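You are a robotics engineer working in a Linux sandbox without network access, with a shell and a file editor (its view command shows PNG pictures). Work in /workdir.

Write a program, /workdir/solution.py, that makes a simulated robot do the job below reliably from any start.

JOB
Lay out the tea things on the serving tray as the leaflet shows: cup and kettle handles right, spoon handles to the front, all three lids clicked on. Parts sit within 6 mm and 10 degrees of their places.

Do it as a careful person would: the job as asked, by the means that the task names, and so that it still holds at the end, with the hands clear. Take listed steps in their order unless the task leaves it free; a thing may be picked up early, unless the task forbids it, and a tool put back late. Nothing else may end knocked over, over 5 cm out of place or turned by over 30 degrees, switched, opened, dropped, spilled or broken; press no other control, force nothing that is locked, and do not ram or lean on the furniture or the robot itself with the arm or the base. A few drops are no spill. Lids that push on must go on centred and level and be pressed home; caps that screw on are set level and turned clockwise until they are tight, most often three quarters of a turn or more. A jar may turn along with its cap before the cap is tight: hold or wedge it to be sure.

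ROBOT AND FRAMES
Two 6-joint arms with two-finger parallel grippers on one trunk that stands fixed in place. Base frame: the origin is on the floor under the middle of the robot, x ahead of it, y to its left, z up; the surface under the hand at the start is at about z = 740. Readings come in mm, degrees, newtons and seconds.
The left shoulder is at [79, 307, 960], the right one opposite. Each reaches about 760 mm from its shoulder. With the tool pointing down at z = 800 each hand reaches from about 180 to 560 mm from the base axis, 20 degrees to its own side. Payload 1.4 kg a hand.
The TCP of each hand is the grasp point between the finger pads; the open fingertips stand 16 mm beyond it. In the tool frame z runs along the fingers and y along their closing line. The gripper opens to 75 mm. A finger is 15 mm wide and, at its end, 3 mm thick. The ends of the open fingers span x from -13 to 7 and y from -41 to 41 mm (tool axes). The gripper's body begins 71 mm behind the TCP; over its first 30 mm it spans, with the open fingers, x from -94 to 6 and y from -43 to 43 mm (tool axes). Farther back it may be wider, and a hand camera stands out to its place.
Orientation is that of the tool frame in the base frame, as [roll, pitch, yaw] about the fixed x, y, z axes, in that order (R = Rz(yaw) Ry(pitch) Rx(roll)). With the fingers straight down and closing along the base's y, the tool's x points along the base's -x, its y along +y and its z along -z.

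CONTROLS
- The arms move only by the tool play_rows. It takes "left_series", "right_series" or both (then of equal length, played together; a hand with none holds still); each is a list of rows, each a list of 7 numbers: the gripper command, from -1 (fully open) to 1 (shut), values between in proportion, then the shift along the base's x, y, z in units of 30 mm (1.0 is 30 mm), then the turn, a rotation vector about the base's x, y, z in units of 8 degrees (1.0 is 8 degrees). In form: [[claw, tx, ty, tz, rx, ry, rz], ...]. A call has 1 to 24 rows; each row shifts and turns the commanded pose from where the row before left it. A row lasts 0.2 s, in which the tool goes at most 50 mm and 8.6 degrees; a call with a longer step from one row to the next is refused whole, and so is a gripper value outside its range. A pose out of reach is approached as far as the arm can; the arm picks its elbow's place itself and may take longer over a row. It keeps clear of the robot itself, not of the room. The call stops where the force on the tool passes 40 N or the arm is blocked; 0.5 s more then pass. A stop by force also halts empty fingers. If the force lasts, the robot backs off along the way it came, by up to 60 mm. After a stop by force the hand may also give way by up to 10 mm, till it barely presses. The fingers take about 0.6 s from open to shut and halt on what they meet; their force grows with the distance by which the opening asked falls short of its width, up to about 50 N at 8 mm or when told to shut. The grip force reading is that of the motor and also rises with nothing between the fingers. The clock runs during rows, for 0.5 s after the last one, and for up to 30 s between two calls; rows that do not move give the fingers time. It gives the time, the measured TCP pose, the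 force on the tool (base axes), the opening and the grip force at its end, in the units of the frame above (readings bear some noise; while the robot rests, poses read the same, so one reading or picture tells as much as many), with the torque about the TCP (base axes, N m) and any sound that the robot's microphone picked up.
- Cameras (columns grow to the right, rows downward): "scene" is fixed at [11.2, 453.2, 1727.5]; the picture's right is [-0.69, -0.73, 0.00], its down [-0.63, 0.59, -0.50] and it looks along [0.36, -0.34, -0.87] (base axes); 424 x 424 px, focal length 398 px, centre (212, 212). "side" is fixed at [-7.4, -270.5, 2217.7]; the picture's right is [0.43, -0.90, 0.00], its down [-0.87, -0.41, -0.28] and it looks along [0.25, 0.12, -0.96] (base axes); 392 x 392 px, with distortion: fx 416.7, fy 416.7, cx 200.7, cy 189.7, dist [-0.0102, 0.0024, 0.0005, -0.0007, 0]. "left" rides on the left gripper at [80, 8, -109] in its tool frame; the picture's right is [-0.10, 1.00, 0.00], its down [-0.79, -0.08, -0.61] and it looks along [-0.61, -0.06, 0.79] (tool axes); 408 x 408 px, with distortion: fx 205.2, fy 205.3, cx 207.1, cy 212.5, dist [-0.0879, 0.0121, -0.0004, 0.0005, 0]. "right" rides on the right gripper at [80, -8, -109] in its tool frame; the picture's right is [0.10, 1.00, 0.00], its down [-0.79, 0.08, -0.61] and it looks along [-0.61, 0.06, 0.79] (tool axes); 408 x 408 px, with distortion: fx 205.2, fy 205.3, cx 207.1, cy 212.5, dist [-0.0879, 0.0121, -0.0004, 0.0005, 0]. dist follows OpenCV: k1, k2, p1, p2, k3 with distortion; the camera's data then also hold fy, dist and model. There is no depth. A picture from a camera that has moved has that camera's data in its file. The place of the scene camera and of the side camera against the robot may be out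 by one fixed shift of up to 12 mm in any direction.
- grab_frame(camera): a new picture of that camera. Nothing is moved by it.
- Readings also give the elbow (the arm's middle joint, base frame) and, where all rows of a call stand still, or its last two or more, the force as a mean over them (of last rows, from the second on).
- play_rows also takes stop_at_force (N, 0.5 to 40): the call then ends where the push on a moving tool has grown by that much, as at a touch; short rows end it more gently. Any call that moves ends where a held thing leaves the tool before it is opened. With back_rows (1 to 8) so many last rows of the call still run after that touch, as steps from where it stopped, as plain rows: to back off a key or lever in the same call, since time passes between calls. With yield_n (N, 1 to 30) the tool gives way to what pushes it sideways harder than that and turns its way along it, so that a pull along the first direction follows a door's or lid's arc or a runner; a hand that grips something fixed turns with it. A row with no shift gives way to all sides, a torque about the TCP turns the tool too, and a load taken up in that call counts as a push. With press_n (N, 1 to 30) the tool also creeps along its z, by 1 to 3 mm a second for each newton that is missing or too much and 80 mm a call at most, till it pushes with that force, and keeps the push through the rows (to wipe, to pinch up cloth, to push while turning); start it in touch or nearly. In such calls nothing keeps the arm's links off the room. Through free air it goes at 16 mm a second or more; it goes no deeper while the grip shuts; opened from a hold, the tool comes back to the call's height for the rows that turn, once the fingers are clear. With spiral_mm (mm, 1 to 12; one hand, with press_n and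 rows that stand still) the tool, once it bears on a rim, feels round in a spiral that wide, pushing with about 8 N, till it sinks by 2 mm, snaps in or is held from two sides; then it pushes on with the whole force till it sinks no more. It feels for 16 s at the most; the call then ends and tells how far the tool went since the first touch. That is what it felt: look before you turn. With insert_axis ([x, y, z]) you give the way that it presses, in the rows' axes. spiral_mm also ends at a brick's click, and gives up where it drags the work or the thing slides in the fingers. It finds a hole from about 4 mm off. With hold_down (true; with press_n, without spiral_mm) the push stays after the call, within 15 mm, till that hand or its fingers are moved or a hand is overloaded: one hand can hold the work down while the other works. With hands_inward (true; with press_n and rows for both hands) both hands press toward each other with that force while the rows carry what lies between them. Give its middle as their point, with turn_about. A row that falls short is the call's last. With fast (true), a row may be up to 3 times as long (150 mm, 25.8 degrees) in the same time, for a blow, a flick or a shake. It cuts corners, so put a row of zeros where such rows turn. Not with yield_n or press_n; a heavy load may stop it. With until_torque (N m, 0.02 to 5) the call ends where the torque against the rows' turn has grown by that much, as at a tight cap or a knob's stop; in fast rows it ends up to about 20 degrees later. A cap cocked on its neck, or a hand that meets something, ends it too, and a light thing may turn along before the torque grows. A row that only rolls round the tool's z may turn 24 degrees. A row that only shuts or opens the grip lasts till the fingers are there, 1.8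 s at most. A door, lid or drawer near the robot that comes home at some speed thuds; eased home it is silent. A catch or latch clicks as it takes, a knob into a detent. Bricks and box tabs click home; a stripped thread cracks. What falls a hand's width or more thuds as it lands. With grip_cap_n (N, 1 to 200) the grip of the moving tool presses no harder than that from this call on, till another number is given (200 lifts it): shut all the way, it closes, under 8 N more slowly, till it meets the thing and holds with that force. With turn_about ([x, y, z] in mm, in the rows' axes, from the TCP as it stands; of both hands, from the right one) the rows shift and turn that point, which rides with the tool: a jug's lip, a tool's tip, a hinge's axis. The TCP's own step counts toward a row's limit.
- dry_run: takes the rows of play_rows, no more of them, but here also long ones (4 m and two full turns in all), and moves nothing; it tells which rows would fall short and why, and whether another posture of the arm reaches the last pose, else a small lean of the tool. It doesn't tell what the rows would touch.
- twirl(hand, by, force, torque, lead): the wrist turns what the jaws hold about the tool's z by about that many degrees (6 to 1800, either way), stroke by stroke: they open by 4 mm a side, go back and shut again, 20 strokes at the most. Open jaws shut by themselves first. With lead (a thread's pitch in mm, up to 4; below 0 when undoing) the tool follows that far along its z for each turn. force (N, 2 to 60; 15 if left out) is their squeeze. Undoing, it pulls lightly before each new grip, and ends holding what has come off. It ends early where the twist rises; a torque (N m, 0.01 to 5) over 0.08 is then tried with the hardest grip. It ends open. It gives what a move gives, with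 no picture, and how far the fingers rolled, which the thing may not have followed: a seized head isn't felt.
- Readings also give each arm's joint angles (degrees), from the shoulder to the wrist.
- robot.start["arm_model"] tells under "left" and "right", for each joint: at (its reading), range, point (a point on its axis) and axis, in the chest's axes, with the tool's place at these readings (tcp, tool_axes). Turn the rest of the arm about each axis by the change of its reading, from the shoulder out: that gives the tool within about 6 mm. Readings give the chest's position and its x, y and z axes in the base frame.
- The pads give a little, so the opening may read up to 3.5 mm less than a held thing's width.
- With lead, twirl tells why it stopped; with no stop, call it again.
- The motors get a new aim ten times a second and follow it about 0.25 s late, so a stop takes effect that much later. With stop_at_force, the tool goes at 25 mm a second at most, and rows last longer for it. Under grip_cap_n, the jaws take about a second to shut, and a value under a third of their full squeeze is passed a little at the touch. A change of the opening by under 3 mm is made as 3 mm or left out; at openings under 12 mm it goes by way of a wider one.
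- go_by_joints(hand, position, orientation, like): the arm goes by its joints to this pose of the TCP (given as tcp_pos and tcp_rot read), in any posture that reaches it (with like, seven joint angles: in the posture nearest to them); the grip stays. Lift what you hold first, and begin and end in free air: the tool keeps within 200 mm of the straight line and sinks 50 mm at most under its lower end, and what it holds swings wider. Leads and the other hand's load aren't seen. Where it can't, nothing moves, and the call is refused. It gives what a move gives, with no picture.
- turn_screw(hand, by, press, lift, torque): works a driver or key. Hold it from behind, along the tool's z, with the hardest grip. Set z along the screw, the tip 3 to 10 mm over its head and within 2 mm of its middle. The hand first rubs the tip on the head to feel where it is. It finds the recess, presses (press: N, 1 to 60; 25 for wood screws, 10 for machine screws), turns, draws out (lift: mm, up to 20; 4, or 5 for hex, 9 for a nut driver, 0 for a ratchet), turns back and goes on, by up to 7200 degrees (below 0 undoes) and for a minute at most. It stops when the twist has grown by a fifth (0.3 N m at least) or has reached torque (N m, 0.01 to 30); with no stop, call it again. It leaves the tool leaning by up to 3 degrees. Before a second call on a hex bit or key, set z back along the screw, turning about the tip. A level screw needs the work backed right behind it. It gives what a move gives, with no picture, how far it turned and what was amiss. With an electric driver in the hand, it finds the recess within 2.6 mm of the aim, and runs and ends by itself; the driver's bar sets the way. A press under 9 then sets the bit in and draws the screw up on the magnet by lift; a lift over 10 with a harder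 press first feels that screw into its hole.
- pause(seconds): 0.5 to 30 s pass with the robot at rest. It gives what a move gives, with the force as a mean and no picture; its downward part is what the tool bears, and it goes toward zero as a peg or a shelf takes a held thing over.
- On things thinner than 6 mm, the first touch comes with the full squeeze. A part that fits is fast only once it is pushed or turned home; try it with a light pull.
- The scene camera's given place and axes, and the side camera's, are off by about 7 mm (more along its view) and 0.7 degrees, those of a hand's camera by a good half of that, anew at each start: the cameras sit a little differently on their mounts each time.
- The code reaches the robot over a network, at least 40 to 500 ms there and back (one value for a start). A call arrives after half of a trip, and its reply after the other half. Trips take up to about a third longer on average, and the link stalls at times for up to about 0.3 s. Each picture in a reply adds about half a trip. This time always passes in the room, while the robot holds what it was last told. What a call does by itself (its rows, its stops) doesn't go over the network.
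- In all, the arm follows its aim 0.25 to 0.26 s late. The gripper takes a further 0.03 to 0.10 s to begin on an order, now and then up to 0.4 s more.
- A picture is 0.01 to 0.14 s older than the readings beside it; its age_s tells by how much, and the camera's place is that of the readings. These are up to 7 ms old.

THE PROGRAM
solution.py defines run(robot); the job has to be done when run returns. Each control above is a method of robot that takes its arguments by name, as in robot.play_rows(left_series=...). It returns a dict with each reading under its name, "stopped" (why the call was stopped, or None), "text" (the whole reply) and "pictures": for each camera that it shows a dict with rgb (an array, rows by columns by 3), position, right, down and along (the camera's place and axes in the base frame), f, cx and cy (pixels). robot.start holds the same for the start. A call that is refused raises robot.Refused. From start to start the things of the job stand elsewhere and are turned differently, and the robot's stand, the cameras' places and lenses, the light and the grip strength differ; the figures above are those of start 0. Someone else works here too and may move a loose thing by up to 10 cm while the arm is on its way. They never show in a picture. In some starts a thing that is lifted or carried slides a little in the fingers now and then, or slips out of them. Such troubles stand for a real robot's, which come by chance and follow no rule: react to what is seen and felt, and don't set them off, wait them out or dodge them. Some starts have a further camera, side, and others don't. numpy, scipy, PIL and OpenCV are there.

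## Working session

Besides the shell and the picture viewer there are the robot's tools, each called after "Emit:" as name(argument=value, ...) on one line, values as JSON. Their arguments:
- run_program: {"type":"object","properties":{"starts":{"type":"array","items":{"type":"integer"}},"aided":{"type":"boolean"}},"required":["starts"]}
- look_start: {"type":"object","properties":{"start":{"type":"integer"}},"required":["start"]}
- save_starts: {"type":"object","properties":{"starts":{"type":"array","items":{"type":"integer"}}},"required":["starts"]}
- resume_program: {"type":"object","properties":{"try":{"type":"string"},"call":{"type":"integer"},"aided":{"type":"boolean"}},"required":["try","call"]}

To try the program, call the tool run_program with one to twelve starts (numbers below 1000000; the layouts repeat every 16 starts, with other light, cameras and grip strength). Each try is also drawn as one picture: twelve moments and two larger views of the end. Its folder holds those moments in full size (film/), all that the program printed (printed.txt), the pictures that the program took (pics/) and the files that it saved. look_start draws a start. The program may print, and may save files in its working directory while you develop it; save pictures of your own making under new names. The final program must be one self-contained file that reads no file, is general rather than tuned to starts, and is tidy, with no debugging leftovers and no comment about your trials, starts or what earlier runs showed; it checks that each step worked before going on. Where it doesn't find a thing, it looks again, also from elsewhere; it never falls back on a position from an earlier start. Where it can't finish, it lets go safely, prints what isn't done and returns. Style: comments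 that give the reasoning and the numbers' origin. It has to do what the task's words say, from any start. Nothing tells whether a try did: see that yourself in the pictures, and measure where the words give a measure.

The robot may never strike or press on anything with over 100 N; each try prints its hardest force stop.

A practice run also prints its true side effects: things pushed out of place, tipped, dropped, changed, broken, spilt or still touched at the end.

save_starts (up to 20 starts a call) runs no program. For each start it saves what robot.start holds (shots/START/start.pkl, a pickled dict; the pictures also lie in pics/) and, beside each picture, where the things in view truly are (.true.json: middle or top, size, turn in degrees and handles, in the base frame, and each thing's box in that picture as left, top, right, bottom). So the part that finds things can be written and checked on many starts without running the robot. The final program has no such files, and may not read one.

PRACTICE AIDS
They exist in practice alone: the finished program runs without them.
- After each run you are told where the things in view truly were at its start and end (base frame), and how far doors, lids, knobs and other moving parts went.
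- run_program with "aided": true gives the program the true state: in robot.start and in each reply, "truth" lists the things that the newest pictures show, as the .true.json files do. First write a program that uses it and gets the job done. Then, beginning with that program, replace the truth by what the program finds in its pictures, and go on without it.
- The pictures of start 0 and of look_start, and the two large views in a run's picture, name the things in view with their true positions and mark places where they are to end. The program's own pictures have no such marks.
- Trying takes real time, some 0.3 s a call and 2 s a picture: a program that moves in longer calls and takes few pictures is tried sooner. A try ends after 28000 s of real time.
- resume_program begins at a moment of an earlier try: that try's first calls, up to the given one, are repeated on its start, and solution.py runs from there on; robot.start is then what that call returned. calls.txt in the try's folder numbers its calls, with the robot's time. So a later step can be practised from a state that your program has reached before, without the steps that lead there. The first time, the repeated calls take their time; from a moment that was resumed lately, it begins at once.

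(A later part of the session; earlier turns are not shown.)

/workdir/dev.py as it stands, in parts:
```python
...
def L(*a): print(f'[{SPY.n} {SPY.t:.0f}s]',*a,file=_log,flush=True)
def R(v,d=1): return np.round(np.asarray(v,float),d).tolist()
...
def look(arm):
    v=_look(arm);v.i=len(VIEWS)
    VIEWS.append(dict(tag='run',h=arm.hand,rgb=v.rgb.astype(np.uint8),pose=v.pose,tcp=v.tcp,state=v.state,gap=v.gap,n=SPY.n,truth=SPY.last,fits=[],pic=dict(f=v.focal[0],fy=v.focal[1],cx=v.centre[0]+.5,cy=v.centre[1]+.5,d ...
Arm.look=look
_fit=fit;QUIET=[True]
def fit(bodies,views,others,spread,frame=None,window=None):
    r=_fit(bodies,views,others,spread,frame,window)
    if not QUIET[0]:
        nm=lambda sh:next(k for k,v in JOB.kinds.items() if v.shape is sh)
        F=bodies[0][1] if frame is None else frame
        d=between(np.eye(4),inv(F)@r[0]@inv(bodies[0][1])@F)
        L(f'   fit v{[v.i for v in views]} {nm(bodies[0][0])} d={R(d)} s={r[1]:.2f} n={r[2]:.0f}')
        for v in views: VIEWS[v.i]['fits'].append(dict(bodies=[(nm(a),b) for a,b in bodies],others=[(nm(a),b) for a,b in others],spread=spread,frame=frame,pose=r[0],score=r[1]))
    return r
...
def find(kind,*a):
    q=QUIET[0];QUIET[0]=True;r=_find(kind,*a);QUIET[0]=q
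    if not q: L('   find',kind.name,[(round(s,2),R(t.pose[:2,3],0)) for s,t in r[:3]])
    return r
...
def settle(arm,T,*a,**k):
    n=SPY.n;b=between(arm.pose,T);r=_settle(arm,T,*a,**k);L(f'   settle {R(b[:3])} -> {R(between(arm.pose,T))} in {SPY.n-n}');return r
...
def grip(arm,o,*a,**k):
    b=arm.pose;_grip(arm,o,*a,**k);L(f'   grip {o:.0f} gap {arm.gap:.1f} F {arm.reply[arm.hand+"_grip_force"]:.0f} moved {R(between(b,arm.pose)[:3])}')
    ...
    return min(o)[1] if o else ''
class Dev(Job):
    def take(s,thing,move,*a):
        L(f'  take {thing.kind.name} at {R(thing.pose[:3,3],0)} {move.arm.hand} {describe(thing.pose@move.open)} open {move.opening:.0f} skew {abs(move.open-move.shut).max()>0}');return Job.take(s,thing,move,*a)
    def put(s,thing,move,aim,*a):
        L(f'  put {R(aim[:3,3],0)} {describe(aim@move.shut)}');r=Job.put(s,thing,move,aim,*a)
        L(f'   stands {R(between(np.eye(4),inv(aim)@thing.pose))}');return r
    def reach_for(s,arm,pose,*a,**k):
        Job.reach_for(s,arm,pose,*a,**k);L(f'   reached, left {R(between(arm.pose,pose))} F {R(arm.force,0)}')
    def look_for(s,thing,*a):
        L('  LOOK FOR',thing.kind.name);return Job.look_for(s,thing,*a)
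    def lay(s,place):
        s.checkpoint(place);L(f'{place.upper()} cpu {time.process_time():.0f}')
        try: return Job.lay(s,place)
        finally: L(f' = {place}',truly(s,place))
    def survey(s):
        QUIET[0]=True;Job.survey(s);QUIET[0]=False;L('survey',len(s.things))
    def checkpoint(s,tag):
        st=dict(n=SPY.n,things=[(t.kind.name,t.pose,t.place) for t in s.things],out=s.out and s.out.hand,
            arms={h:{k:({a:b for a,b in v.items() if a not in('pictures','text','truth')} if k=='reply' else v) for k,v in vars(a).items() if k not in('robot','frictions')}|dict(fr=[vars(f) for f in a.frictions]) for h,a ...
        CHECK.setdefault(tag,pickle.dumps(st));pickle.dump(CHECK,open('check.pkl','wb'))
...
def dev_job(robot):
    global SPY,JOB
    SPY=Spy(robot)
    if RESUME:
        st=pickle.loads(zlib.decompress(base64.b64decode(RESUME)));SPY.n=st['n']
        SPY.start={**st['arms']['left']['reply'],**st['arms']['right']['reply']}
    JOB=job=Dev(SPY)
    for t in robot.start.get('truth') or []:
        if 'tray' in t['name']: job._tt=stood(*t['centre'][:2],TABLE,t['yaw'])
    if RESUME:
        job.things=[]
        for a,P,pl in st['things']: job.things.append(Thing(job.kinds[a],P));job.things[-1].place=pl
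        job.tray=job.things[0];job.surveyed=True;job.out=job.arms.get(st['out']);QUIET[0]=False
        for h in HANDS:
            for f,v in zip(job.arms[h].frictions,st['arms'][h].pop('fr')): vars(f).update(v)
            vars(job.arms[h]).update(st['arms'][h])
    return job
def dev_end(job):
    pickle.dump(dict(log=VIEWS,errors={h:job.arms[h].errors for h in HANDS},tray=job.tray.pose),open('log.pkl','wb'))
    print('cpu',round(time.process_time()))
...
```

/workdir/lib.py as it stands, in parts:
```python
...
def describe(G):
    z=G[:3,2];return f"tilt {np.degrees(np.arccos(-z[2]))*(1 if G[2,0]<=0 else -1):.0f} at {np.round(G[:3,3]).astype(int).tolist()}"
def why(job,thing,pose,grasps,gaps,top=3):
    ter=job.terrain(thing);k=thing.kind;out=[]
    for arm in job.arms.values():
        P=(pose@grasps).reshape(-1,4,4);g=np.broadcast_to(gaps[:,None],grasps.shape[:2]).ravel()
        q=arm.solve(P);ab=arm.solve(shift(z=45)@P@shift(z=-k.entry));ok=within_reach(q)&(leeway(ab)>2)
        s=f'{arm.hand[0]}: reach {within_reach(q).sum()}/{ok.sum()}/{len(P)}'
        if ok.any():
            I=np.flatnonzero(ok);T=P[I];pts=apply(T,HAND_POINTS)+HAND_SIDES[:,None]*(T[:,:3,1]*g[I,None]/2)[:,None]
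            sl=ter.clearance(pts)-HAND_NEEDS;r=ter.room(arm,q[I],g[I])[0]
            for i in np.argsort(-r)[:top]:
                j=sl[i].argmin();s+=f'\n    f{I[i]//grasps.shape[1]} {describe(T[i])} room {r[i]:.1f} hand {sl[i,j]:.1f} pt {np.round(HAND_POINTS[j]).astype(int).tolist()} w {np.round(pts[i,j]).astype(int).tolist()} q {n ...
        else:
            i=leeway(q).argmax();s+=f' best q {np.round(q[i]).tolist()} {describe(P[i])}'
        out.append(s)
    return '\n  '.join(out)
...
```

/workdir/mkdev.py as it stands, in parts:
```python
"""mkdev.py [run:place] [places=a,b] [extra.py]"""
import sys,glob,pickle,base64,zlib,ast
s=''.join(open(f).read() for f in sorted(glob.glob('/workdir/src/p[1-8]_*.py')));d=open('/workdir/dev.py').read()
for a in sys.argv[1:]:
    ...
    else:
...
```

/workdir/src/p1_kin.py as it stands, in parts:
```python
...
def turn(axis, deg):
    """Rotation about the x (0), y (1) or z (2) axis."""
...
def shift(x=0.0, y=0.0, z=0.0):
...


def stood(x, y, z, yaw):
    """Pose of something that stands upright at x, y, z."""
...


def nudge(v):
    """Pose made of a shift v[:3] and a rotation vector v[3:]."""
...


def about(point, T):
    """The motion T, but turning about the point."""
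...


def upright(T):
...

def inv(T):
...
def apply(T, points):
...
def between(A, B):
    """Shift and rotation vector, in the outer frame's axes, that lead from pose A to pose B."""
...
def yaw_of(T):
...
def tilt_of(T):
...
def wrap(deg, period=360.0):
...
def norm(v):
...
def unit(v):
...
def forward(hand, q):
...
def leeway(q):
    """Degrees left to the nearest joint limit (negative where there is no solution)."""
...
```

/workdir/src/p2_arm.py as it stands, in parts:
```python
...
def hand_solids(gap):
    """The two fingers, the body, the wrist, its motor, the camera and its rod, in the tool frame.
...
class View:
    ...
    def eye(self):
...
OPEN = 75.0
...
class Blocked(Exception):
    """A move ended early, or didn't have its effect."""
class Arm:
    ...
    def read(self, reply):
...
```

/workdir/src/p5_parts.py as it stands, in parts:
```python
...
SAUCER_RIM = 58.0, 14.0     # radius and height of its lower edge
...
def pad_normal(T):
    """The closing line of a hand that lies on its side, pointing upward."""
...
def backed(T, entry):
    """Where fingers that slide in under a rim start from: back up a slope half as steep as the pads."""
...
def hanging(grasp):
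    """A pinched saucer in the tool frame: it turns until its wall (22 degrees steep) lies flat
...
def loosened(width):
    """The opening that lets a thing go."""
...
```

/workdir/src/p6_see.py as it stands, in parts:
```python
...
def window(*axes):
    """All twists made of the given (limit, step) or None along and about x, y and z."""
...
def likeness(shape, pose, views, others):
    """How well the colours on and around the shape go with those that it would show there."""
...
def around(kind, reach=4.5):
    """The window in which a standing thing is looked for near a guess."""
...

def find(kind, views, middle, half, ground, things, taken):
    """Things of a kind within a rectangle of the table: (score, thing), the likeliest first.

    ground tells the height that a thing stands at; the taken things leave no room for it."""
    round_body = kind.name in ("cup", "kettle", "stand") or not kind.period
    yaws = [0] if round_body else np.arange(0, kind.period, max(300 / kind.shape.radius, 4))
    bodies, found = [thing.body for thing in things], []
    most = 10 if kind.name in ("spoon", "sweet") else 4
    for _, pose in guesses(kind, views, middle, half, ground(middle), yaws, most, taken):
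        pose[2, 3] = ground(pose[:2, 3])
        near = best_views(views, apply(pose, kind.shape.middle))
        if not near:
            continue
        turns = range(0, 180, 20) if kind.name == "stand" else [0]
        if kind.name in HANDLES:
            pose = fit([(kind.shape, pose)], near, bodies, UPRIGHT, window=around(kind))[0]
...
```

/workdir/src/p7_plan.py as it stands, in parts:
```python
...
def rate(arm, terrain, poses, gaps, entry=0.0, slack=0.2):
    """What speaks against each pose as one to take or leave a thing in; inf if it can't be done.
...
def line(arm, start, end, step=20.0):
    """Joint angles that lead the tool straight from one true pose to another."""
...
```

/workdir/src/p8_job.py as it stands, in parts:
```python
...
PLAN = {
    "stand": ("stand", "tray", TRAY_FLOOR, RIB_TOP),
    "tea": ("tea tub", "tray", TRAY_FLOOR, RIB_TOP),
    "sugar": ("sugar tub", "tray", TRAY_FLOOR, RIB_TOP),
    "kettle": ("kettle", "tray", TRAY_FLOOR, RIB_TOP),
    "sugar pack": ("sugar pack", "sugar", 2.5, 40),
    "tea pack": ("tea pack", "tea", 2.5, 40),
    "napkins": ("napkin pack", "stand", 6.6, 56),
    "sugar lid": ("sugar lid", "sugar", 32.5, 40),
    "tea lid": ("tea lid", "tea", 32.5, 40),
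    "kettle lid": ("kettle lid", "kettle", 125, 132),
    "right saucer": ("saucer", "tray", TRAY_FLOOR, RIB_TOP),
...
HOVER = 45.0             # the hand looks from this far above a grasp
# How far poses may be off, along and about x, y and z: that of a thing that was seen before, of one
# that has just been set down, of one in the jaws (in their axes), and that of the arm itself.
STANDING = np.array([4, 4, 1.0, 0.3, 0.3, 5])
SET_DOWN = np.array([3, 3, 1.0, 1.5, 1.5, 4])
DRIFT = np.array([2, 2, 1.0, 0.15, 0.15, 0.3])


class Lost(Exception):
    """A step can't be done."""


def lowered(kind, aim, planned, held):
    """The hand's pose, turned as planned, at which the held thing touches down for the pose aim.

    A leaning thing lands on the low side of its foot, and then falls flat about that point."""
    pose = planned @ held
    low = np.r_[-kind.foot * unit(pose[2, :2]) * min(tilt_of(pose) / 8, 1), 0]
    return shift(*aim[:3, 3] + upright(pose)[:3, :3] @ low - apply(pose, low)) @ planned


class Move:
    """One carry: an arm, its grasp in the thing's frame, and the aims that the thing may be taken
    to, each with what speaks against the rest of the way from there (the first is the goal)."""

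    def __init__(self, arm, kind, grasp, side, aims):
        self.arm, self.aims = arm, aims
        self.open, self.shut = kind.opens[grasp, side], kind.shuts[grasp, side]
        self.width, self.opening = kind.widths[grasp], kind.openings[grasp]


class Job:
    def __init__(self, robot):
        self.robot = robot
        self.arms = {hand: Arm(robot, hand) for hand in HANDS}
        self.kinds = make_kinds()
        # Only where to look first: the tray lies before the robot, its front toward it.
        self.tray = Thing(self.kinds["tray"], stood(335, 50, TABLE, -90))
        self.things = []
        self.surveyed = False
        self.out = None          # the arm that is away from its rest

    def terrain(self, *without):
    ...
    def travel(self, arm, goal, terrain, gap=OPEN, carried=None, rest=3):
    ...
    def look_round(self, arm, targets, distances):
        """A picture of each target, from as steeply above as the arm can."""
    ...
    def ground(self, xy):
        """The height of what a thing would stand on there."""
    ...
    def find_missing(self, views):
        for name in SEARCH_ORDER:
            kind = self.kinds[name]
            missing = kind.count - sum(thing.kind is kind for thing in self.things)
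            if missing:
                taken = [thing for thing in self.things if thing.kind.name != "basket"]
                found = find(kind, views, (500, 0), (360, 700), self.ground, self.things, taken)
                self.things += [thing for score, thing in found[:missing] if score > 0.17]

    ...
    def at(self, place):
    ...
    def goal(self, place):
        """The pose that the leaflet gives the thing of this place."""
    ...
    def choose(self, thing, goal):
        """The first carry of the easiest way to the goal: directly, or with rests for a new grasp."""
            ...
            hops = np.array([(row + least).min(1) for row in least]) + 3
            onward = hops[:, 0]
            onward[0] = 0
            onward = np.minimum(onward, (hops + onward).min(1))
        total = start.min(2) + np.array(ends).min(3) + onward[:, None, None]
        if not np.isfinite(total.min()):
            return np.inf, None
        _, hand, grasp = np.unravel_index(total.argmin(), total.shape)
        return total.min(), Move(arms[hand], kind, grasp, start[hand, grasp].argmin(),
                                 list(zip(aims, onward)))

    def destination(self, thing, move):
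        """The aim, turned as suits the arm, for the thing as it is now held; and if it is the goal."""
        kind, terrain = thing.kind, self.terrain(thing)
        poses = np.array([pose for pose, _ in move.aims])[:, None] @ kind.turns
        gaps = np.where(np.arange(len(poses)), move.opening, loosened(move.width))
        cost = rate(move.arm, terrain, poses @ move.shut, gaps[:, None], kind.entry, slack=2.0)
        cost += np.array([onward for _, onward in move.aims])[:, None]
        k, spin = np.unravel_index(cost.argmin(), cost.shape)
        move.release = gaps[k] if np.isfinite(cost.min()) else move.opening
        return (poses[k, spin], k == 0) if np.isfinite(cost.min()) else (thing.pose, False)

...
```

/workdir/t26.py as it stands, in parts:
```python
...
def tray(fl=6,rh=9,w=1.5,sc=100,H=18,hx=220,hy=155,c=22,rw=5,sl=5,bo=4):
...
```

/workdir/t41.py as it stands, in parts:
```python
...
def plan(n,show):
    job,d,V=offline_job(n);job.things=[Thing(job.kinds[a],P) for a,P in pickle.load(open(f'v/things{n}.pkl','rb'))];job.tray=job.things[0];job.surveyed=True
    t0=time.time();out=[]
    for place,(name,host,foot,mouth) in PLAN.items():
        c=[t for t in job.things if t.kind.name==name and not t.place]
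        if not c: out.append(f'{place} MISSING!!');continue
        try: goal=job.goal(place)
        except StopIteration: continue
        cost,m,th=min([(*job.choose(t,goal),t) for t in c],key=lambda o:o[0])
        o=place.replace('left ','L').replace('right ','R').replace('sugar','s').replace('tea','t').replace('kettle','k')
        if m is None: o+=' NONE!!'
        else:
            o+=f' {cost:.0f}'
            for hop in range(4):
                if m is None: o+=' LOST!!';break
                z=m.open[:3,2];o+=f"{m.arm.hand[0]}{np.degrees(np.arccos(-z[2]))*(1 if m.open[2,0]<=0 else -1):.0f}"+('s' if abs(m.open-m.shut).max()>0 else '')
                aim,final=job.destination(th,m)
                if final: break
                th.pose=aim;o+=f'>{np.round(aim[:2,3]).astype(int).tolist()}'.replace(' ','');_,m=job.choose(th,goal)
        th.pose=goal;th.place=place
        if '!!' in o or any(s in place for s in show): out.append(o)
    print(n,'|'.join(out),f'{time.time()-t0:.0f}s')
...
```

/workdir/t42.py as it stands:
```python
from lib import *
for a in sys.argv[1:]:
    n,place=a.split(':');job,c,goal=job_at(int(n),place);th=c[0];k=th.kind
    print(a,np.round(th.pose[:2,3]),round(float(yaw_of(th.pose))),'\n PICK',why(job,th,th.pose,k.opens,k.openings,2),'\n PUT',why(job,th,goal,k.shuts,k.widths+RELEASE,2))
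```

```bash
cd /workdir && python3 - <<'E'
f='src/p8_job.py';s=open(f).read()
def sub(a,b):
    global s
    assert a in s,a;s=s.replace(a,b,1)
sub('''("sugar pack", "sugar", 2.5, 40)''','''("sugar pack", "sugar", 4, 40)''')
sub('''("tea pack", "tea", 2.5, 40)''','''("tea pack", "tea", 4, 40)''')
sub('''"stand", 6.6, 56)''','''"stand", 8, 56)''')
sub('''"sugar", 32.5, 40)''','''"sugar", 33, 40)''')
sub('''"tea", 32.5, 40)''','''"tea", 33, 40)''')
sub('''"kettle", 125, 132)''','''"kettle", 128, 132)''')
a=s.index('# How far poses may be off');b=s.index('class Job:')
s=s[:a]+'''# How far poses may be off, along and about x, y and z: that of a thing that was seen before, of one
# that has just been set down, and that of the arm itself.
STANDING = np.array([4, 4, 1.0, 0.3, 0.3, 5])
SET_DOWN = np.array([3, 3, 1.0, 1.5, 1.5, 4])
DRIFT = np.array([2, 2, 1.0, 0.15, 0.15, 0.3])
# The same for a thing in the jaws, in the axes of in_hand: just taken, since then, and if it slides.
TAKEN = np.array([1.5, 0.7, 1.0, 1.5, 1.5, 3])
KEPT = np.array([0.5, 0.3, 0.5, 0.5, 0.7, 0.7])
SLID = np.array([3, 1, 5, 4, 6, 3])
SEEN = 0.17              # the least score at which a thing is taken to be there
NEAR, SQUARE = 4.5, 6.0  # the job's 6 mm and 10 degrees, less what one picture may be off by


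class Lost(Exception):
    """A step can't be done."""


def lowered(kind, aim, planned, held):
    """The hand's pose, turned as planned, at which the held thing touches down for the pose aim.

    A leaning thing lands on its lowest point, and then falls flat about that point."""
    pose = planned @ held
    lowest = kind.skin[(kind.skin @ pose[2, :3]).argmin()]
    low = -unit(pose[2, :2]) * min(tilt_of(pose) / 8, 1) * norm(lowest[:2])
    return shift(*aim[:3, 3] + upright(pose)[:3, :2] @ low - apply(pose, (*low, lowest[2]))) @ planned


class Move:
    """One carry: an arm, its grasp in the thing's frame, and the aims that the thing may be taken
    to, each with what speaks against the rest of the way from there (the first is the goal)."""

    def __init__(self, arm, thing, grasp, side, aims):
        self.arm, self.thing, self.kind, self.aims = arm, thing, thing.kind, aims
        self.open, self.shut = self.kind.opens[grasp, side], self.kind.shuts[grasp, side]
        self.width, self.opening = self.kind.widths[grasp], self.kind.openings[grasp]
        self.origin = thing.pose     # where it is taken from
        self.held = None             # its pose in the tool's frame, while it is in the jaws

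    def gripped(self):
        return self.arm.claw > 0.9 and max(self.width - 6, 1) < self.arm.gap < self.width * 1.5 + 10


'''+s[b:]
sub('''        self.things = []
''','''        self.things = []
        self.board = self.kinds["board"].shape, np.eye(4)
''')
sub('''found = find(kind, views, (500, 0), (360, 700), self.ground, self.things, taken)
                self.things += [thing for score, thing in found[:missing] if score > 0.17]''','''found = find(kind, views, (500, 0), (360, 700), self.ground, self.others(), taken)
                self.things += [thing for score, thing in found[:missing] if score > SEEN]''')
sub("Move(arms[hand], kind, grasp,","Move(arms[hand], thing, grasp,")
a=s.index('    def destination(')
s=s[:a]+'''    def destination(self, move):
        """The aim, turned as suits the arm, for the thing as it is now held; and if it is the goal."""
        poses = np.array([pose for pose, _ in move.aims])[:, None] @ move.kind.turns
        gaps = np.where(np.arange(len(poses)), move.opening, loosened(move.width))
        cost = rate(move.arm, self.terrain(move.thing), poses @ move.shut, gaps[:, None],
                    move.kind.entry, slack=2.5)
        cost += np.array([onward for _, onward in move.aims])[:, None]
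        if not np.isfinite(cost.min()):
            raise Blocked("there is no room for the hand")
        k, spin = np.unravel_index(cost.argmin(), cost.shape)
        return poses[k, spin], k == 0

    # -- keeping track

    def others(self, *without):
        return [self.board] + [thing.body for thing in self.things if thing not in without]

    def on_tray(self):
        return [self.tray] + [thing for thing in self.things if thing.place]

    def square_up(self, view, near, *without):
        """Correct the view's pose so that the tray and what is on it show where they are known to be.

        Gives what is left of the arm's errors in this posture, close to the pose near."""
        scene = [thing for thing in self.on_tray() if thing not in without
                 and (thing is self.tray or norm(thing.pose[:2, 3] - near[:2, 3]) < 130)]
        pose, score, count = fit([thing.body for thing in scene], [view], self.others(*scene), DRIFT,
                                 shift(*near[:3, 3]), window((4.5, 1.5), (4.5, 1.5), *[None] * 4))
        drift = pose @ inv(self.tray.pose) if score > 0.2 and count > 20 else np.eye(4)
        view.pose, view.tcp = inv(drift) @ view.pose, inv(drift) @ view.tcp
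        return drift

    def spot(self, thing, views, spread, reach=6.0):
        """The thing's pose as the views show it, near where it should be; None if it isn't there."""
        kind, others = thing.kind, self.others(thing)
        pose, score, count = fit([thing.body], views, others, spread, window=around(kind, reach))
        return pose if score * (1 + likeness(kind.shape, pose, views, others)) / 2 > SEEN else None

    def look_for(self, thing, last):
        """Find a thing that isn't where it was: near the point last, and then farther off."""
        thing.place, views = None, []
        for radius, count, needed in ((70, 3, 1.5 * SEEN), (170, 5, SEEN), (300, 7, SEEN)):
            for angle in np.arange(count) * 2 * np.pi / count:
                target = last[:2] + radius * np.array([np.cos(angle), np.sin(angle)])
                views += self.look_round(self.arms["left" if target[1] > 60 else "right"], [target],
                                         (280, 340, 400, 460))
            taken = [t for t in self.things if t.kind.name not in ("basket", "tray") and t is not thing]
            found = find(thing.kind, views, last[:2], (radius + 70,) * 2, self.ground,
                         self.others(thing), taken)
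            if found and found[0][0] > needed:
                thing.pose = found[0][1].pose
                return
        self.things.remove(thing)
        raise Lost(f"the {thing.kind.name} is nowhere to be seen")

    def in_hand(self, move, view, spread):
        """Find how the thing lies in the jaws: as expected, unless a slide explains the view better.

        The axes are the level line in the pads, the closing line and the third, about upright."""
        across = view.tcp[:3, 1]
        level = unit(np.cross(across, (0, 0, 1)))
        frame = view.tcp @ shift(-3, 0, 8)
        frame[:3, :3] = np.c_[level, across, np.cross(level, across)]
        expected, others = view.tcp @ move.held, self.others(move.thing)

        def tried(pose, spread, reach):
            return fit([(move.kind.shape, pose)], [view], others, spread, frame,
                       window(*zip(reach, (1.5, 1.5, 1.5, 3, 3, 3))))[:2]

        # A saucer droops from its rim; other things swing about the closing line.
        swings = turn(0, (-24, -12, 0, 12, 24)) if move.kind.entry else turn(1, (-14, 0, 14))
        steady = tried(expected, spread, 2 * spread)
        slid = max((tried(frame @ swing @ inv(frame) @ expected, SLID, (6, 1.5, 9, 6, 6, 3))
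                    for swing in swings), key=lambda entry: entry[1])
        move.thing.pose = slid[0] if slid[1] > 1.1 * steady[1] + 0.04 else steady[0]
        move.held = inv(view.tcp) @ move.thing.pose

    def amiss(self, thing, place):
        """How far the thing is from sitting in the place; up to 1 is good enough."""
        off = inv(self.goal(place)) @ thing.pose
        return max(norm(off[:3, 3]) / NEAR, tilt_of(off) / SQUARE,
                   abs(wrap(yaw_of(off), thing.kind.period or 1)) / SQUARE)

    # -- handling

    def reach_for(self, arm, pose, rise, point, entry=0.0):
        """Go down to the pose, settling on the way where nothing is touched yet: rise above it.

        The point of the tool is what has to go in exactly."""
        before = shift(z=rise) @ backed(pose, entry)
        arm.follow(line(arm, arm.pose, shift(z=7) @ before), speed=20, rest=1)
        arm.follow(line(arm, shift(z=7) @ before, before), speed=7, rest=1)
        arm.settle(before, 0.9, point)
        return line(arm, before, pose, 6)

    def back_off(self, arm, entry=0.0, height=HOVER):
        start = arm.pose
        out = backed(start, entry)
        legs = [line(arm, start, out, 6)] if entry else []
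        up = line(arm, out, shift(z=height) @ out, 8)
        arm.follow(*legs, up[:np.argmin(np.r_[leeway(up) > 0, False])], speed=14, rest=3)

    def take(self, move):
        arm, thing, kind = move.arm, move.thing, move.kind
        self.travel(arm, shift(z=HOVER) @ backed(thing.pose @ move.open, kind.entry), self.terrain(),
                    move.opening)
        pose = self.spot(thing, [arm.look()], STANDING)
        if pose is None:
            raise Blocked("it isn't there")
        thing.pose, thing.place = pose, None
        grasp = pose @ move.open
        tips = apply(grasp, hand_solids(move.opening)[0][0])[:, 2].min()
        rise = 1 if kind.entry else pose[2, 3] + kind.shape.high[2] + 3 - tips
        arm.follow(self.reach_for(arm, grasp, rise, (0, 0, 12), kind.entry), speed=7, rest=1, touch=True)
        arm.settle(grasp, 1.6, height=0.8, tries=2, touch=True)
        before = arm.pose
        arm.grip(0, 6, grip_cap_n=kind.squeeze)
        if not move.gripped():
            raise Blocked("the jaws missed it")
        spread = TAKEN
        if kind.entry:
            move.held = hanging(inv(pose) @ before)
        else:
            # The jaws have centred the thing, and have turned it some way into line with them.
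            middle, skew = apply(move.shut, (-3, 0, 8)), wrap(yaw_of(move.open) - yaw_of(move.shut))
            held = inv(arm.pose) @ pose
            move.held = shift(y=-apply(held, middle)[1]) @ held @ about(middle, turn(2, 0.7 * skew))
            spread = TAKEN + abs(skew) * np.array([0.05, 0, 0, 0, 0, 0.25])
        move.origin = pose @ move.open @ inv(move.shut)
        arm.load = kind.weight
        self.back_off(arm)
        if not move.gripped():
            raise Blocked("it slipped out")
        self.in_hand(move, arm.look(), spread)
        if not kind.entry:
            move.shut, move.width = inv(move.held), max(move.width, arm.gap)

    def lower(self, move, aim, host, rise):
        """From over the aim: line the held thing up with it, or with the thing host that it goes
        on, and lower it. Gives the aim as the arm has it, and how much too high the thing stays."""
        arm, kind, view = move.arm, move.kind, move.arm.look()
        self.in_hand(move, view, KEPT)
        drift = self.square_up(view, aim, move.thing)
        if host:
            pose = self.spot(host, [view], SET_DOWN * (1, 1, 0.7, 0.3, 0.3, 1))
            if pose is not None:
                aim, host.pose = pose @ inv(host.pose) @ aim, pose
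        aim = drift @ aim
        planned = aim @ move.shut
        if not kind.entry:
            # Turn the hand so that the thing stands straight, however it has slid.
            planned = nudge([0, 0, 0, *between(planned @ move.held, aim)[3:] * (1, 1, bool(kind.period))]) @ planned
        pose = lowered(kind, aim, planned, move.held)
        way = self.reach_for(arm, shift(z=-1) @ pose, rise + 4, move.held[:3, 3])
        # Without the lead that bears its weight, the thing is sure to come down.
        arm.load = 0.0
        arm.follow(way, speed=7, rest=1, touch=True)
        return aim, arm.pose[2, 3] - pose[2, 3]

    def put(self, move, aim, place=None):
        """Set the held thing down at the pose aim. Gives whether a lid was heard to snap on."""
        arm, thing, kind = move.arm, move.thing, move.kind
        _, host, foot, mouth = PLAN[place] if place else (None, "tray", 0, 3)
        host, rise = None if host == "tray" else self.at(host), max(mouth - foot - kind.drop * bool(place), 0)
        lid = bool(place) and place.endswith("lid")
        self.travel(arm, shift(z=rise + 22) @ lowered(kind, aim, aim @ move.shut, move.held),
                    self.terrain(thing), arm.gap, apply(move.held, kind.bulk))
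        arm.heard, aim = "", inv(host.pose) @ aim if host else aim
        for left in range(3, -1, -1):
            reached, high = self.lower(move, host.pose @ aim if host else aim, host, rise)
            if (arm.press((8, 15, 22, 28)) if lid else high < 4.5 or kind.entry) or not left:
                break
            arm.load = kind.weight
            self.back_off(arm, height=rise + 22 - high)
        self.let_go(move, reached, loosened(move.width) if place else move.opening)
        view = arm.look()
        thing.pose = shift(z=-kind.drop * bool(place)) @ (host.pose @ aim if host else aim)
        self.square_up(view, thing.pose, thing)
        pose = self.spot(thing, [view], SET_DOWN)
        if pose is None:
            self.look_for(thing, thing.middle)
        else:
            thing.pose = pose
        return "snap" in arm.heard

    def let_go(self, move, aim, opening):
        arm, kind = move.arm, move.kind
        if kind.entry:
            # The saucer's far side is down already; its near side rides down on the lower pad.
            out = unit(apply(inv(move.held), (-3, 0, 0)) * (1, 1, 0))
            rim, pose = out * SAUCER_RIM[0] + (0, 0, SAUCER_RIM[1]), arm.pose
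            pad = apply(pose @ move.held, rim) - pad_normal(pose) * (opening - arm.gap) / 2
            end = apply(shift(*aim[:3, 3] - (pose @ move.held)[:3, 3]) @ upright(pose @ move.held), rim)
            arm.follow(line(arm, pose, shift(*end - pad) @ pose, 4), speed=4,
                       claw=1 - 2 * opening / OPEN, touch=True)
        else:
            arm.grip(opening)
        move.held = None
        self.back_off(arm, kind.entry)

    def recover(self, move):
        """After a carry has gone wrong: set the thing back if it is still held, else find it anew."""
        arm, where = move.arm, move.arm.pose[:3, 3]
        arm.troubles.append(arm.q)
        if move.held is not None and move.gripped():
            arm.load = move.kind.weight
            self.back_off(arm, height=25)
            self.put(move, move.origin)
            return
        if move.held is not None:
            move.thing.pose = stood(*where[:2], self.ground(where[:2]), yaw_of(move.thing.pose))
        arm.load, move.held = 0.0, None
        arm.grip(max(move.opening, arm.gap))
        self.back_off(arm, move.kind.entry)
        self.look_for(move.thing, move.thing.middle)

    def lay(self, place):
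        """Bring a thing to the place, carry by carry, until a picture shows that it sits there."""
        name = PLAN[place][0]
        for attempt in range(10):
            options = [self.choose(thing, self.goal(place)) for thing in self.things
                       if thing.kind.name == name and not thing.place]
            move = min(options, key=lambda option: option[0], default=(0, None))[1]
            if move is None:
                raise Lost(f"no way to bring the {name}")
            try:
                self.take(move)
                aim, final = self.destination(move)
                snapped = self.put(move, aim, place if final else None)
            except Blocked:
                self.recover(move)
                continue
            if final and (snapped if name.endswith("lid") else self.amiss(move.thing, place) < 1):
                move.thing.place = place
                return
        raise Lost(f"the {name} won't sit")
'''
open(f,'w').write(s)
f='src/p6_see.py';s=open(f).read()
sub("def find(kind, views, middle, half, ground, things, taken):","def find(kind, views, middle, half, ground, bodies, taken):")
sub("    bodies, found = [thing.body for thing in things], []\n","    found = []\n")
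sub("ground tells the height that a thing stands at; the taken things leave no room for it.","ground tells the height that a thing stands at, and the bodies may hide it; the taken things\n    leave no room for it.")
open(f,'w').write(s)
f='dev.py';s=open(f).read()
a=s.index('class Dev(Job):');b=s.index('    def look_for(')
s=s[:a]+'''FR=[]
_follow=Arm.follow
def follow(arm,*legs,**k):
    q0=arm.q
    try: _follow(arm,*legs,**k)
    finally:
        if len(legs[-1]): FR.append(dict(h=arm.hand,q0=q0,to=np.array(legs[-1][-1]),q=arm.q,aim=arm.aim,way=arm.way,load=arm.load,speed=k.get('speed',45),touch=k.get('touch',False),n=SPY.n))
    if k.get('touch'): L(f'   reached, left {R(between(forward(arm.hand,arm.q),forward(arm.hand,legs[-1][-1])))} F {R(arm.force,0)}')
Arm.follow=follow
_press=Arm.press
def press(arm,*a):
    b=arm.pose;n=SPY.n;r=_press(arm,*a);L(f'   press {r} in {SPY.n-n-1} moved {R(between(b,arm.pose)[:3])}');return r
Arm.press=press
class Dev(Job):
    def take(s,move):
        thing=move.thing;L(f'  take {thing.kind.name} at {R(thing.pose[:3,3],0)} {move.arm.hand} {describe(thing.pose@move.open)} open {move.opening:.0f} skew {abs(move.open-move.shut).max()>0}');return Job.take(s,move)
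    def put(s,move,aim,*a):
        L(f'  put {R(aim[:3,3],0)} {describe(aim@move.shut)}');r=Job.put(s,move,aim,*a)
        L(f'   stands {R(between(np.eye(4),inv(s.goal(a[0]) if a and a[0] else aim)@move.thing.pose@min(move.kind.turns,key=lambda T:abs(wrap(yaw_of(inv(s.goal(a[0]) if a and a[0] else aim)@move.thing.pose@T))))))}');return r
    def lower(s,move,*a):
        r=Job.lower(s,move,*a);L(f'   high {r[1]:.1f}');return r
    def in_hand(s,move,view,spread):
        h=move.held;q=QUIET[0];QUIET[0]=True;SC.clear();Job.in_hand(s,move,view,spread);QUIET[0]=q
        W=view.tcp;c=apply(W,(-3,0,8));d=between(W@h@inv(W@h)@shift(*c),W@move.held@inv(W@h)@shift(*c))
        VIEWS[view.i]['fits'].append(dict(bodies=[(move.kind.name,W@h)],others=[(nm(a),b) for a,b in s.others(move.thing)],spread=spread,frame=None,pose=W@move.held,score=SC[0],held=h))
        L(f'   in_hand v{view.i} d={R(d)} s={SC[0]:.2f}/{max(SC[1:]):.2f} gap {move.arm.gap:.1f} lean {tilt_of(W@move.held):.0f}')
    def recover(s,move):
        import sys;L('  RECOVER',repr(sys.exc_info()[1]),'gap',move.arm.gap);return Job.recover(s,move)
'''+s[b:]
sub("_fit=fit;QUIET=[True]","_fit=fit;QUIET=[True];SC=[]\nnm=lambda sh:next(k for k,v in JOB.kinds.items() if v.shape is sh)")
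sub("    if not QUIET[0]:\n        nm=lambda sh:next(k for k,v in JOB.kinds.items() if v.shape is sh)\n","    SC.append(r[1])\n    if not QUIET[0]:\n")
sub("pickle.dump(dict(log=VIEWS,","pickle.dump(dict(log=VIEWS,fr=FR,")
sub("            vars(job.arms[h]).update(st['arms'][h])","            vars(job.arms[h]).update(st['arms'][h])")
open(f,'w').write(s)
f='t41.py';s=open(f).read()
sub("cost,m,th=min([(*job.choose(t,goal),t) for t in c],key=lambda o:o[0])","cost,m,th=min([(*job.choose(t,goal),t) for t in c],key=lambda o:o[0])")
sub("job.destination(th,m)","job.destination(m)")
open(f,'w').write(s)
E
sed -i 's/shift(z=45)@P@shift(z=-k.entry)/shift(z=45)@backed(P,k.entry)/' lib.py; sed -i 's/k.widths+RELEASE/k.loose/' t42.py
export OMP_NUM_THREADS=1; (python3 t41.py saucer 0 1 2 3 4 5 6 7 > v/o1.txt 2>&1 & python3 t41.py saucer 8 9 10 11 12 13 14 15 > v/o2.txt 2>&1; wait); cat v/o1.txt v/o2.txt
```

```text
0 Rsaucer 14r56>[614,-212]l47|Lsaucer 7r53 17s
1 Rsaucer 12r56>[602,-184]l47|Lsaucer 12r62>[602,-184]l44 16s
2 Rsaucer 13r-36|Lsaucer 5r56 10s
3 Rsaucer 14l36|Lsaucer 7r58 15s
4 Rsaucer 11l50|Lsaucer 3r56|sweet NONE!! 13s
5 Rsaucer 14l36|Lsaucer 7r47 13s
6 Rsaucer 2r56|Lsaucer 4r56 7s
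7 Rsaucer 7l47|Lsaucer 3r50 10s
8 Rsaucer 12l50|Lsaucer 6r47 13s
9 Rsaucer 14r56>[590,-388]r-42|Lsaucer 5r56 15s
10 Rsaucer 11l50|Lsaucer 7r47 14s
11 Rsaucer 13r-36|Lsaucer 5r56 10s
12 tea MISSING!!|Rsaucer 3l56|Lsaucer 3r50|sweet NONE!! 11s
13 Rsaucer 14r-36|Lsaucer 4r56 11s
14 Rsaucer 13r56>[530,167]l47|Lsaucer 10r54 13s
15 Rsaucer 14r-36|Lsaucer 12r56>[602,-389]r58 13s
```

```bash
cd /workdir && python3 - <<'E'
f='src/p8_job.py';s=open(f).read()
def sub(a,b):
    global s
    assert a in s,a;s=s.replace(a,b,1)
a=s.index("            # The saucer's far side is down already");b=s.index("        move.held = None\n        self.back_off(arm, kind.entry)")
s=s[:a]+'''            # The saucer's far side is down already. A light grip is a hinge that lets the rest down.
            pose, leaning = arm.pose, arm.pose @ move.held
            rim = unit(apply(inv(move.held), (-3, 0, 0)) * (1, 1, 0)) * SAUCER_RIM[0] + (0, 0, SAUCER_RIM[1])
            flat = stood(*aim[:3, 3], yaw_of(leaning))
            spread = 14 * np.tan(np.radians(min(tilt_of(leaning), 40)))     # by which it pries the jaws
            way = apply(flat, rim) - apply(leaning, rim) + pad_normal(pose) * spread / 2
            arm.grip(0, 2, grip_cap_n=3)
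            arm.follow(line(arm, pose, shift(*way) @ pose, 4), speed=5, touch=True)
        arm.grip(opening)
'''+s[b:]
open(f,'w').write(s)
E
python3 mkdev.py "017_start14:right saucer"
```

```text
resume 017_start14 call 246
```

Emit:
resume_program(try="017_start14", call=246, aided=true)

```text
start 14: the program ran to its end; ended at 737 s after 153 calls; force stops 0; side effects: wt saucer0 is still touched; picture: runs/021_start14/film.png
truly, at the start (base frame, mm): serving tray middle [307.0, 32.0, 749.0], turned -88.0 degrees; small guest kettle middle [507.0, 495.0, 810.0], turned -66.0 degrees; small fluted glass middle [329.0, 477.0, 790.0], turned -66.0 degrees; banded napkin pack middle [388.0, 383.0, 777.0], turned 24.0 degrees; rimmed cork coaster middle [337.0, -512.0, 746.0], turned 180.0 degrees; round napkin stand middle [616.0, -438.0, 768.0], turned 153.0 degrees; blue-rimmed saucer middle [202.0, -310.0, 748.0], turned -89.0 degrees; blue-banded cup middle [361.0, -272.0, 771.0], turned -149.0 degrees; black-handled spoon middle [508.0, 4.0, 745.0], turned 8.0 degrees; blue-rimmed saucer middle [214.0, -465.0, 748.0], turned -93.0 degrees; blue-banded cup middle [352.0, -399.0, 771.0], turned -176.0 degrees; black-handled spoon middle [561.0, 11.0, 745.0], turned -2.0 degrees; pink tea tub middle [492.0, -242.0, 760.0], turned -88.0 degrees; tea bag pack middle [618.0, -227.0, 757.0], turned 92.0 degrees; pink sugar tub middle [479.0, -321.0, 760.0], turned -97.0 degrees; sugar sachet pack middle [606.0, -317.0, 757.0], turned -110.0 degrees
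truly, at the end (base frame, mm): serving tray middle [307.0, 32.0, 749.0], turned -88.0 degrees; small guest kettle middle [318.0, -137.0, 796.0], turned -16.0 degrees; small fluted glass middle [329.0, 477.0, 790.0], turned -66.0 degrees; banded napkin pack middle [390.0, 195.0, 787.0], turned -87.0 degrees; rimmed cork coaster middle [337.0, -512.0, 746.0], turned 180.0 degrees; round napkin stand middle [390.0, 194.0, 774.0], turned -87.0 degrees; blue-rimmed saucer middle [205.0, -315.0, 792.0], turned -81.0 degrees; blue-banded cup middle [361.0, -272.0, 771.0], turned -149.0 degrees; black-handled spoon middle [508.0, 4.0, 745.0], turned 8.0 degrees; blue-rimmed saucer middle [228.0, 9.0, 755.0], turned -107.0 degrees; blue-banded cup middle [352.0, -399.0, 771.0], turned -176.0 degrees; black-handled spoon middle [561.0, 11.0, 745.0], turned -2.0 degrees; pink tea tub middle [393.0, 99.0, 766.0], turned -89.0 degrees; tea bag pack middle [393.0, 97.0, 767.0], turned 92.0 degrees; pink sugar tub middle [395.0, 24.0, 766.0], turned -88.0 degrees; sugar sachet pack middle [395.0, 26.0, 767.0], turned -87.0 degrees
FAILED left saucer Blocked('no clear way')
cpu 23
```

```bash
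cd /workdir && grep -v "settle" runs/021_start14/log.txt | cut -d']' -f2- | sed 's/, /,/g' | cut -c1-130
```

```text
 SUGAR LID cpu 2
   take sugar lid at [463.0,-497.0,740.0] right tilt 0 at [470,-497,758] open 75 skew False
    fit v[0] sugar lid d=[0.8,-1.2,0.4,-0.0,0.0,0.0] s=0.51 n=125
    reached,left [0.4,0.5,-1.3,-0.2,0.1,0.1] F [-0.0,-1.0,2.0]
    grip 0 gap 58.3 F 36 moved [-0.7,0.4,-1.1]
    in_hand v1 d=[-0.5,0.9,0.4,0.1,-0.3,-0.1] s=0.58/0.58 gap 58.3 lean 0
   put [384.0,24.0,779.0] tilt -1 at [391,23,798]
    in_hand v2 d=[-0.0,0.1,-0.1,0.0,-0.1,-0.1] s=0.68/0.69 gap 58.3 lean 1
    fit v[2] tray d=[-0.4,1.8,-1.0,0.0,-0.0,0.0] s=0.34 n=384
    fit v[2] sugar tub d=[0.0,0.0,-0.0,-0.0,0.0,0.0] s=0.00 n=0
    reached,left [-1.2,0.0,-6.9,0.5,0.3,0.0] F [3.0,2.0,8.0]
    high 6.3
    !! play_rows stopped=None snap
    press True in 4 moved [-1.6,-3.5,-6.5]
    grip 68 gap 68.4 F 0 moved [3.8,4.1,-3.8]
    fit v[3] tray d=[0.3,2.0,-0.9,-0.1,0.1,0.1] s=0.29 n=556
    fit v[3] sugar lid d=[-1.5,2.3,0.4,-1.2,-0.2,1.6] s=0.76 n=79
    stands [-1.5,2.3,0.4,-1.2,-0.2,1.6]
  = sugar lid 
 TEA LID cpu 3
   take tea lid at [456.0,-409.0,741.0] right tilt 28 at [425,-406,759] open 75 skew False
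    fit v[4] tea lid d=[1.0,1.0,-0.0,0.0,0.0,0.3] s=0.61 n=67
    reached,left [-1.7,0.8,-1.6,0.2,0.4,0.0] F [-1.0,0.0,2.0]
    grip 0 gap 58.3 F 33 moved [0.5,0.5,-0.3]
    in_hand v5 d=[0.4,0.7,0.4,0.3,0.2,0.2] s=0.68/0.69 gap 58.3 lean 1
   put [381.0,99.0,779.0] tilt 28 at [350,98,798]
    in_hand v6 d=[-0.0,0.1,0.1,0.1,-0.4,-0.0] s=0.56/0.58 gap 58.0 lean 0
    fit v[6] tray d=[0.1,0.3,0.2,0.2,0.0,-0.3] s=0.38 n=541
    fit v[6] tea tub d=[-0.1,-0.0,0.1,-0.0,-0.0,0.0] s=0.50 n=92
    reached,left [-0.2,-2.8,-7.0,-0.4,0.3,-0.0] F [-1.0,-1.0,4.0]
    high 6.3
    !! play_rows stopped=None snap
    press True in 4 moved [0.8,-2.7,-8.0]
    grip 68 gap 68.0 F 0 moved [-2.9,1.0,-1.2]
    fit v[7] tray d=[1.4,-0.2,1.0,0.2,0.0,-0.2] s=0.31 n=573
    fit v[7] tea lid d=[-0.6,-1.6,-0.6,-0.5,-0.0,0.1] s=0.73 n=69
    stands [-0.6,-1.6,-0.6,-0.5,-0.0,0.1]
  = tea lid 
 KETTLE LID cpu 4
   take kettle lid at [529.0,140.0,741.0] left tilt 28 at [526,145,774] open 51 skew False
    fit v[8] kettle lid d=[-0.0,0.1,-0.8,0.1,0.0,-0.4] s=0.60 n=141
    reached,left [-2.4,1.4,-2.9,0.2,0.5,0.1] F [-1.0,0.0,2.0]
    grip 0 gap 22.3 F 33 moved [-2.5,1.0,-1.9]
    in_hand v9 d=[0.6,-0.5,0.4,0.3,0.3,-0.1] s=0.68/0.68 gap 22.3 lean 0
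   put [371.0,-99.0,874.0] tilt 28 at [365,-94,907]
    in_hand v10 d=[0.0,0.1,0.0,-0.1,-0.1,-0.0] s=0.66/0.67 gap 22.3 lean 0
    fit v[10] tray d=[-0.9,2.3,-0.8,-0.2,-0.0,0.3] s=0.37 n=273
    fit v[10] kettle d=[-0.2,-0.0,-0.0,0.0,-0.0,3.7] s=0.33 n=126
    reached,left [-0.4,-0.3,-1.4,0.2,0.1,-0.1] F [1.0,1.0,2.0]
    high 0.3
    !! play_rows stopped=None snap
    press True in 1 moved [-0.5,-0.4,-1.9]
    grip 32 gap 32.4 F 0 moved [0.1,0.1,0.7]
    fit v[11] tray d=[-0.4,0.1,0.1,-0.0,-0.0,-0.0] s=0.32 n=245
    fit v[11] kettle lid d=[-0.3,2.7,-1.2,0.9,-0.2,-0.6] s=0.69 n=140
    stands [-2.5,-1.0,-1.2,-0.0,0.9,-0.6]
  = kettle lid 
 RIGHT SAUCER cpu 5
   take saucer at [202.0,-467.0,741.0] right tilt 50 at [164,-500,762] open 20 skew False
    fit v[12] saucer d=[-0.6,0.6,0.0,-0.1,-0.0,-0.1] s=0.71 n=223
    reached,left [1.4,-0.2,-1.8,0.0,-0.1,0.2] F [-1.0,-2.0,-2.0]
    grip 0 gap 3.6 F 55 moved [6.1,7.0,15.2]
    in_hand v13 d=[0.1,-0.1,-0.2,-0.8,0.4,0.0] s=0.48/0.48 gap 3.6 lean 16
   put [530.0,155.0,740.0] tilt 50 at [504,111,761]
    in_hand v14 d=[0.0,0.0,-0.1,-0.2,0.3,-0.0] s=0.43/0.44 gap 3.6 lean 20
    fit v[14] tray d=[-1.8,-0.4,-0.3,-0.0,-0.0,0.1] s=0.76 n=53
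    reached,left [1.3,-0.9,1.8,-0.1,-0.1,-0.1] F [-3.0,-3.0,3.0]
    high -2.1
    grip 0 gap 4.0 F 6 moved [-0.5,-0.0,-1.2]
    reached,left [-3.3,-6.8,-14.3,-2.4,1.5,-1.0] F [-0.0,-0.0,4.0]
    grip 20 gap 19.8 F 0 moved [-0.3,1.5,2.2]
    fit v[15] tray d=[-0.3,-0.5,-0.4,0.0,-0.0,-0.1] s=0.68 n=46
    fit v[15] saucer d=[0.7,4.3,0.3,0.1,0.1,-0.3] s=0.76 n=217
    stands [0.7,4.3,0.3,0.1,0.1,-0.3]
   take saucer at [529.0,159.0,740.0] left tilt 42 at [533,212,762] open 20 skew False
    fit v[16] saucer d=[-0.1,-1.0,-0.1,-0.1,-0.0,0.0] s=0.64 n=249
    reached,left [-4.3,-2.8,-3.4,-0.1,0.5,-0.7] F [6.0,2.0,-1.0]
    grip 0 gap 4.0 F 44 moved [-1.4,-9.0,19.8]
    in_hand v17 d=[0.2,0.0,-0.0,3.0,0.8,1.6] s=0.31/0.30 gap 2.9 lean 25
   put [221.0,10.0,746.0] tilt 42 at [250,54,768]
    in_hand v18 d=[0.0,-0.0,0.1,-0.1,-0.1,-0.0] s=0.31/0.31 gap 2.9 lean 33
    fit v[18] tray d=[-3.1,0.4,1.3,0.0,0.0,-0.0] s=0.45 n=275
    reached,left [0.1,-2.1,-0.5,-0.4,0.1,-0.2] F [-1.0,0.0,4.0]
    high -0.3
    grip 0 gap 3.2 F 6 moved [0.4,-0.1,-0.6]
    reached,left [-2.5,0.9,-2.9,1.0,0.5,0.0] F [0.0,1.0,4.0]
    grip 20 gap 20.5 F 0 moved [0.7,0.4,0.2]
    fit v[19] tray d=[-0.8,0.7,1.1,-0.0,0.1,0.0] s=0.45 n=242
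    fit v[19] saucer d=[-3.6,-2.7,0.0,-0.6,0.8,-0.2] s=0.64 n=307
    stands [1.7,-4.1,0.0,-1.0,-0.3,-0.2]
  = right saucer TRUE [1.8,-2.8] yaw 0.0 z [5.0,24.0] tilt 1
 LEFT SAUCER cpu 16
   take saucer at [190.0,-311.0,740.0] right tilt 42 at [233,-280,762] open 20 skew False
   RECOVER Blocked('the arm fell short') gap 33.1
    grip 33 gap 33.1 F 0 moved [-0.1,-0.8,-1.3]
   LOOK FOR saucer
    find saucer [(np.float64(0.59),[189.0,-312.0]),(np.float64(0.11),[263.0,-242.0])]
   take saucer at [189.0,-312.0,740.0] right tilt 42 at [232,-281,762] open 20 skew False
    fit v[23] saucer d=[0.0,0.5,0.2,-0.1,0.1,-0.4] s=0.75 n=247
    reached,left [0.0,0.5,-1.5,0.4,0.1,-0.4] F [1.0,-0.0,0.0]
    grip 0 gap 5.8 F 47 moved [-7.5,-7.2,8.4]
    in_hand v24 d=[0.4,-0.2,-0.3,0.6,-2.8,-1.2] s=0.27/0.28 gap 2.5 lean 29
   put [215.0,176.0,746.0] tilt 42 at [247,135,768]
   RECOVER Blocked('no clear way') gap 2.5
   put [189.0,-311.0,740.0] tilt 42 at [232,-280,762]
  = left saucer TRUE [167.7,-2.8] yaw 0.0 z [5.0,24.0] tilt 1
 FAILED left saucer Blocked('no clear way')
```

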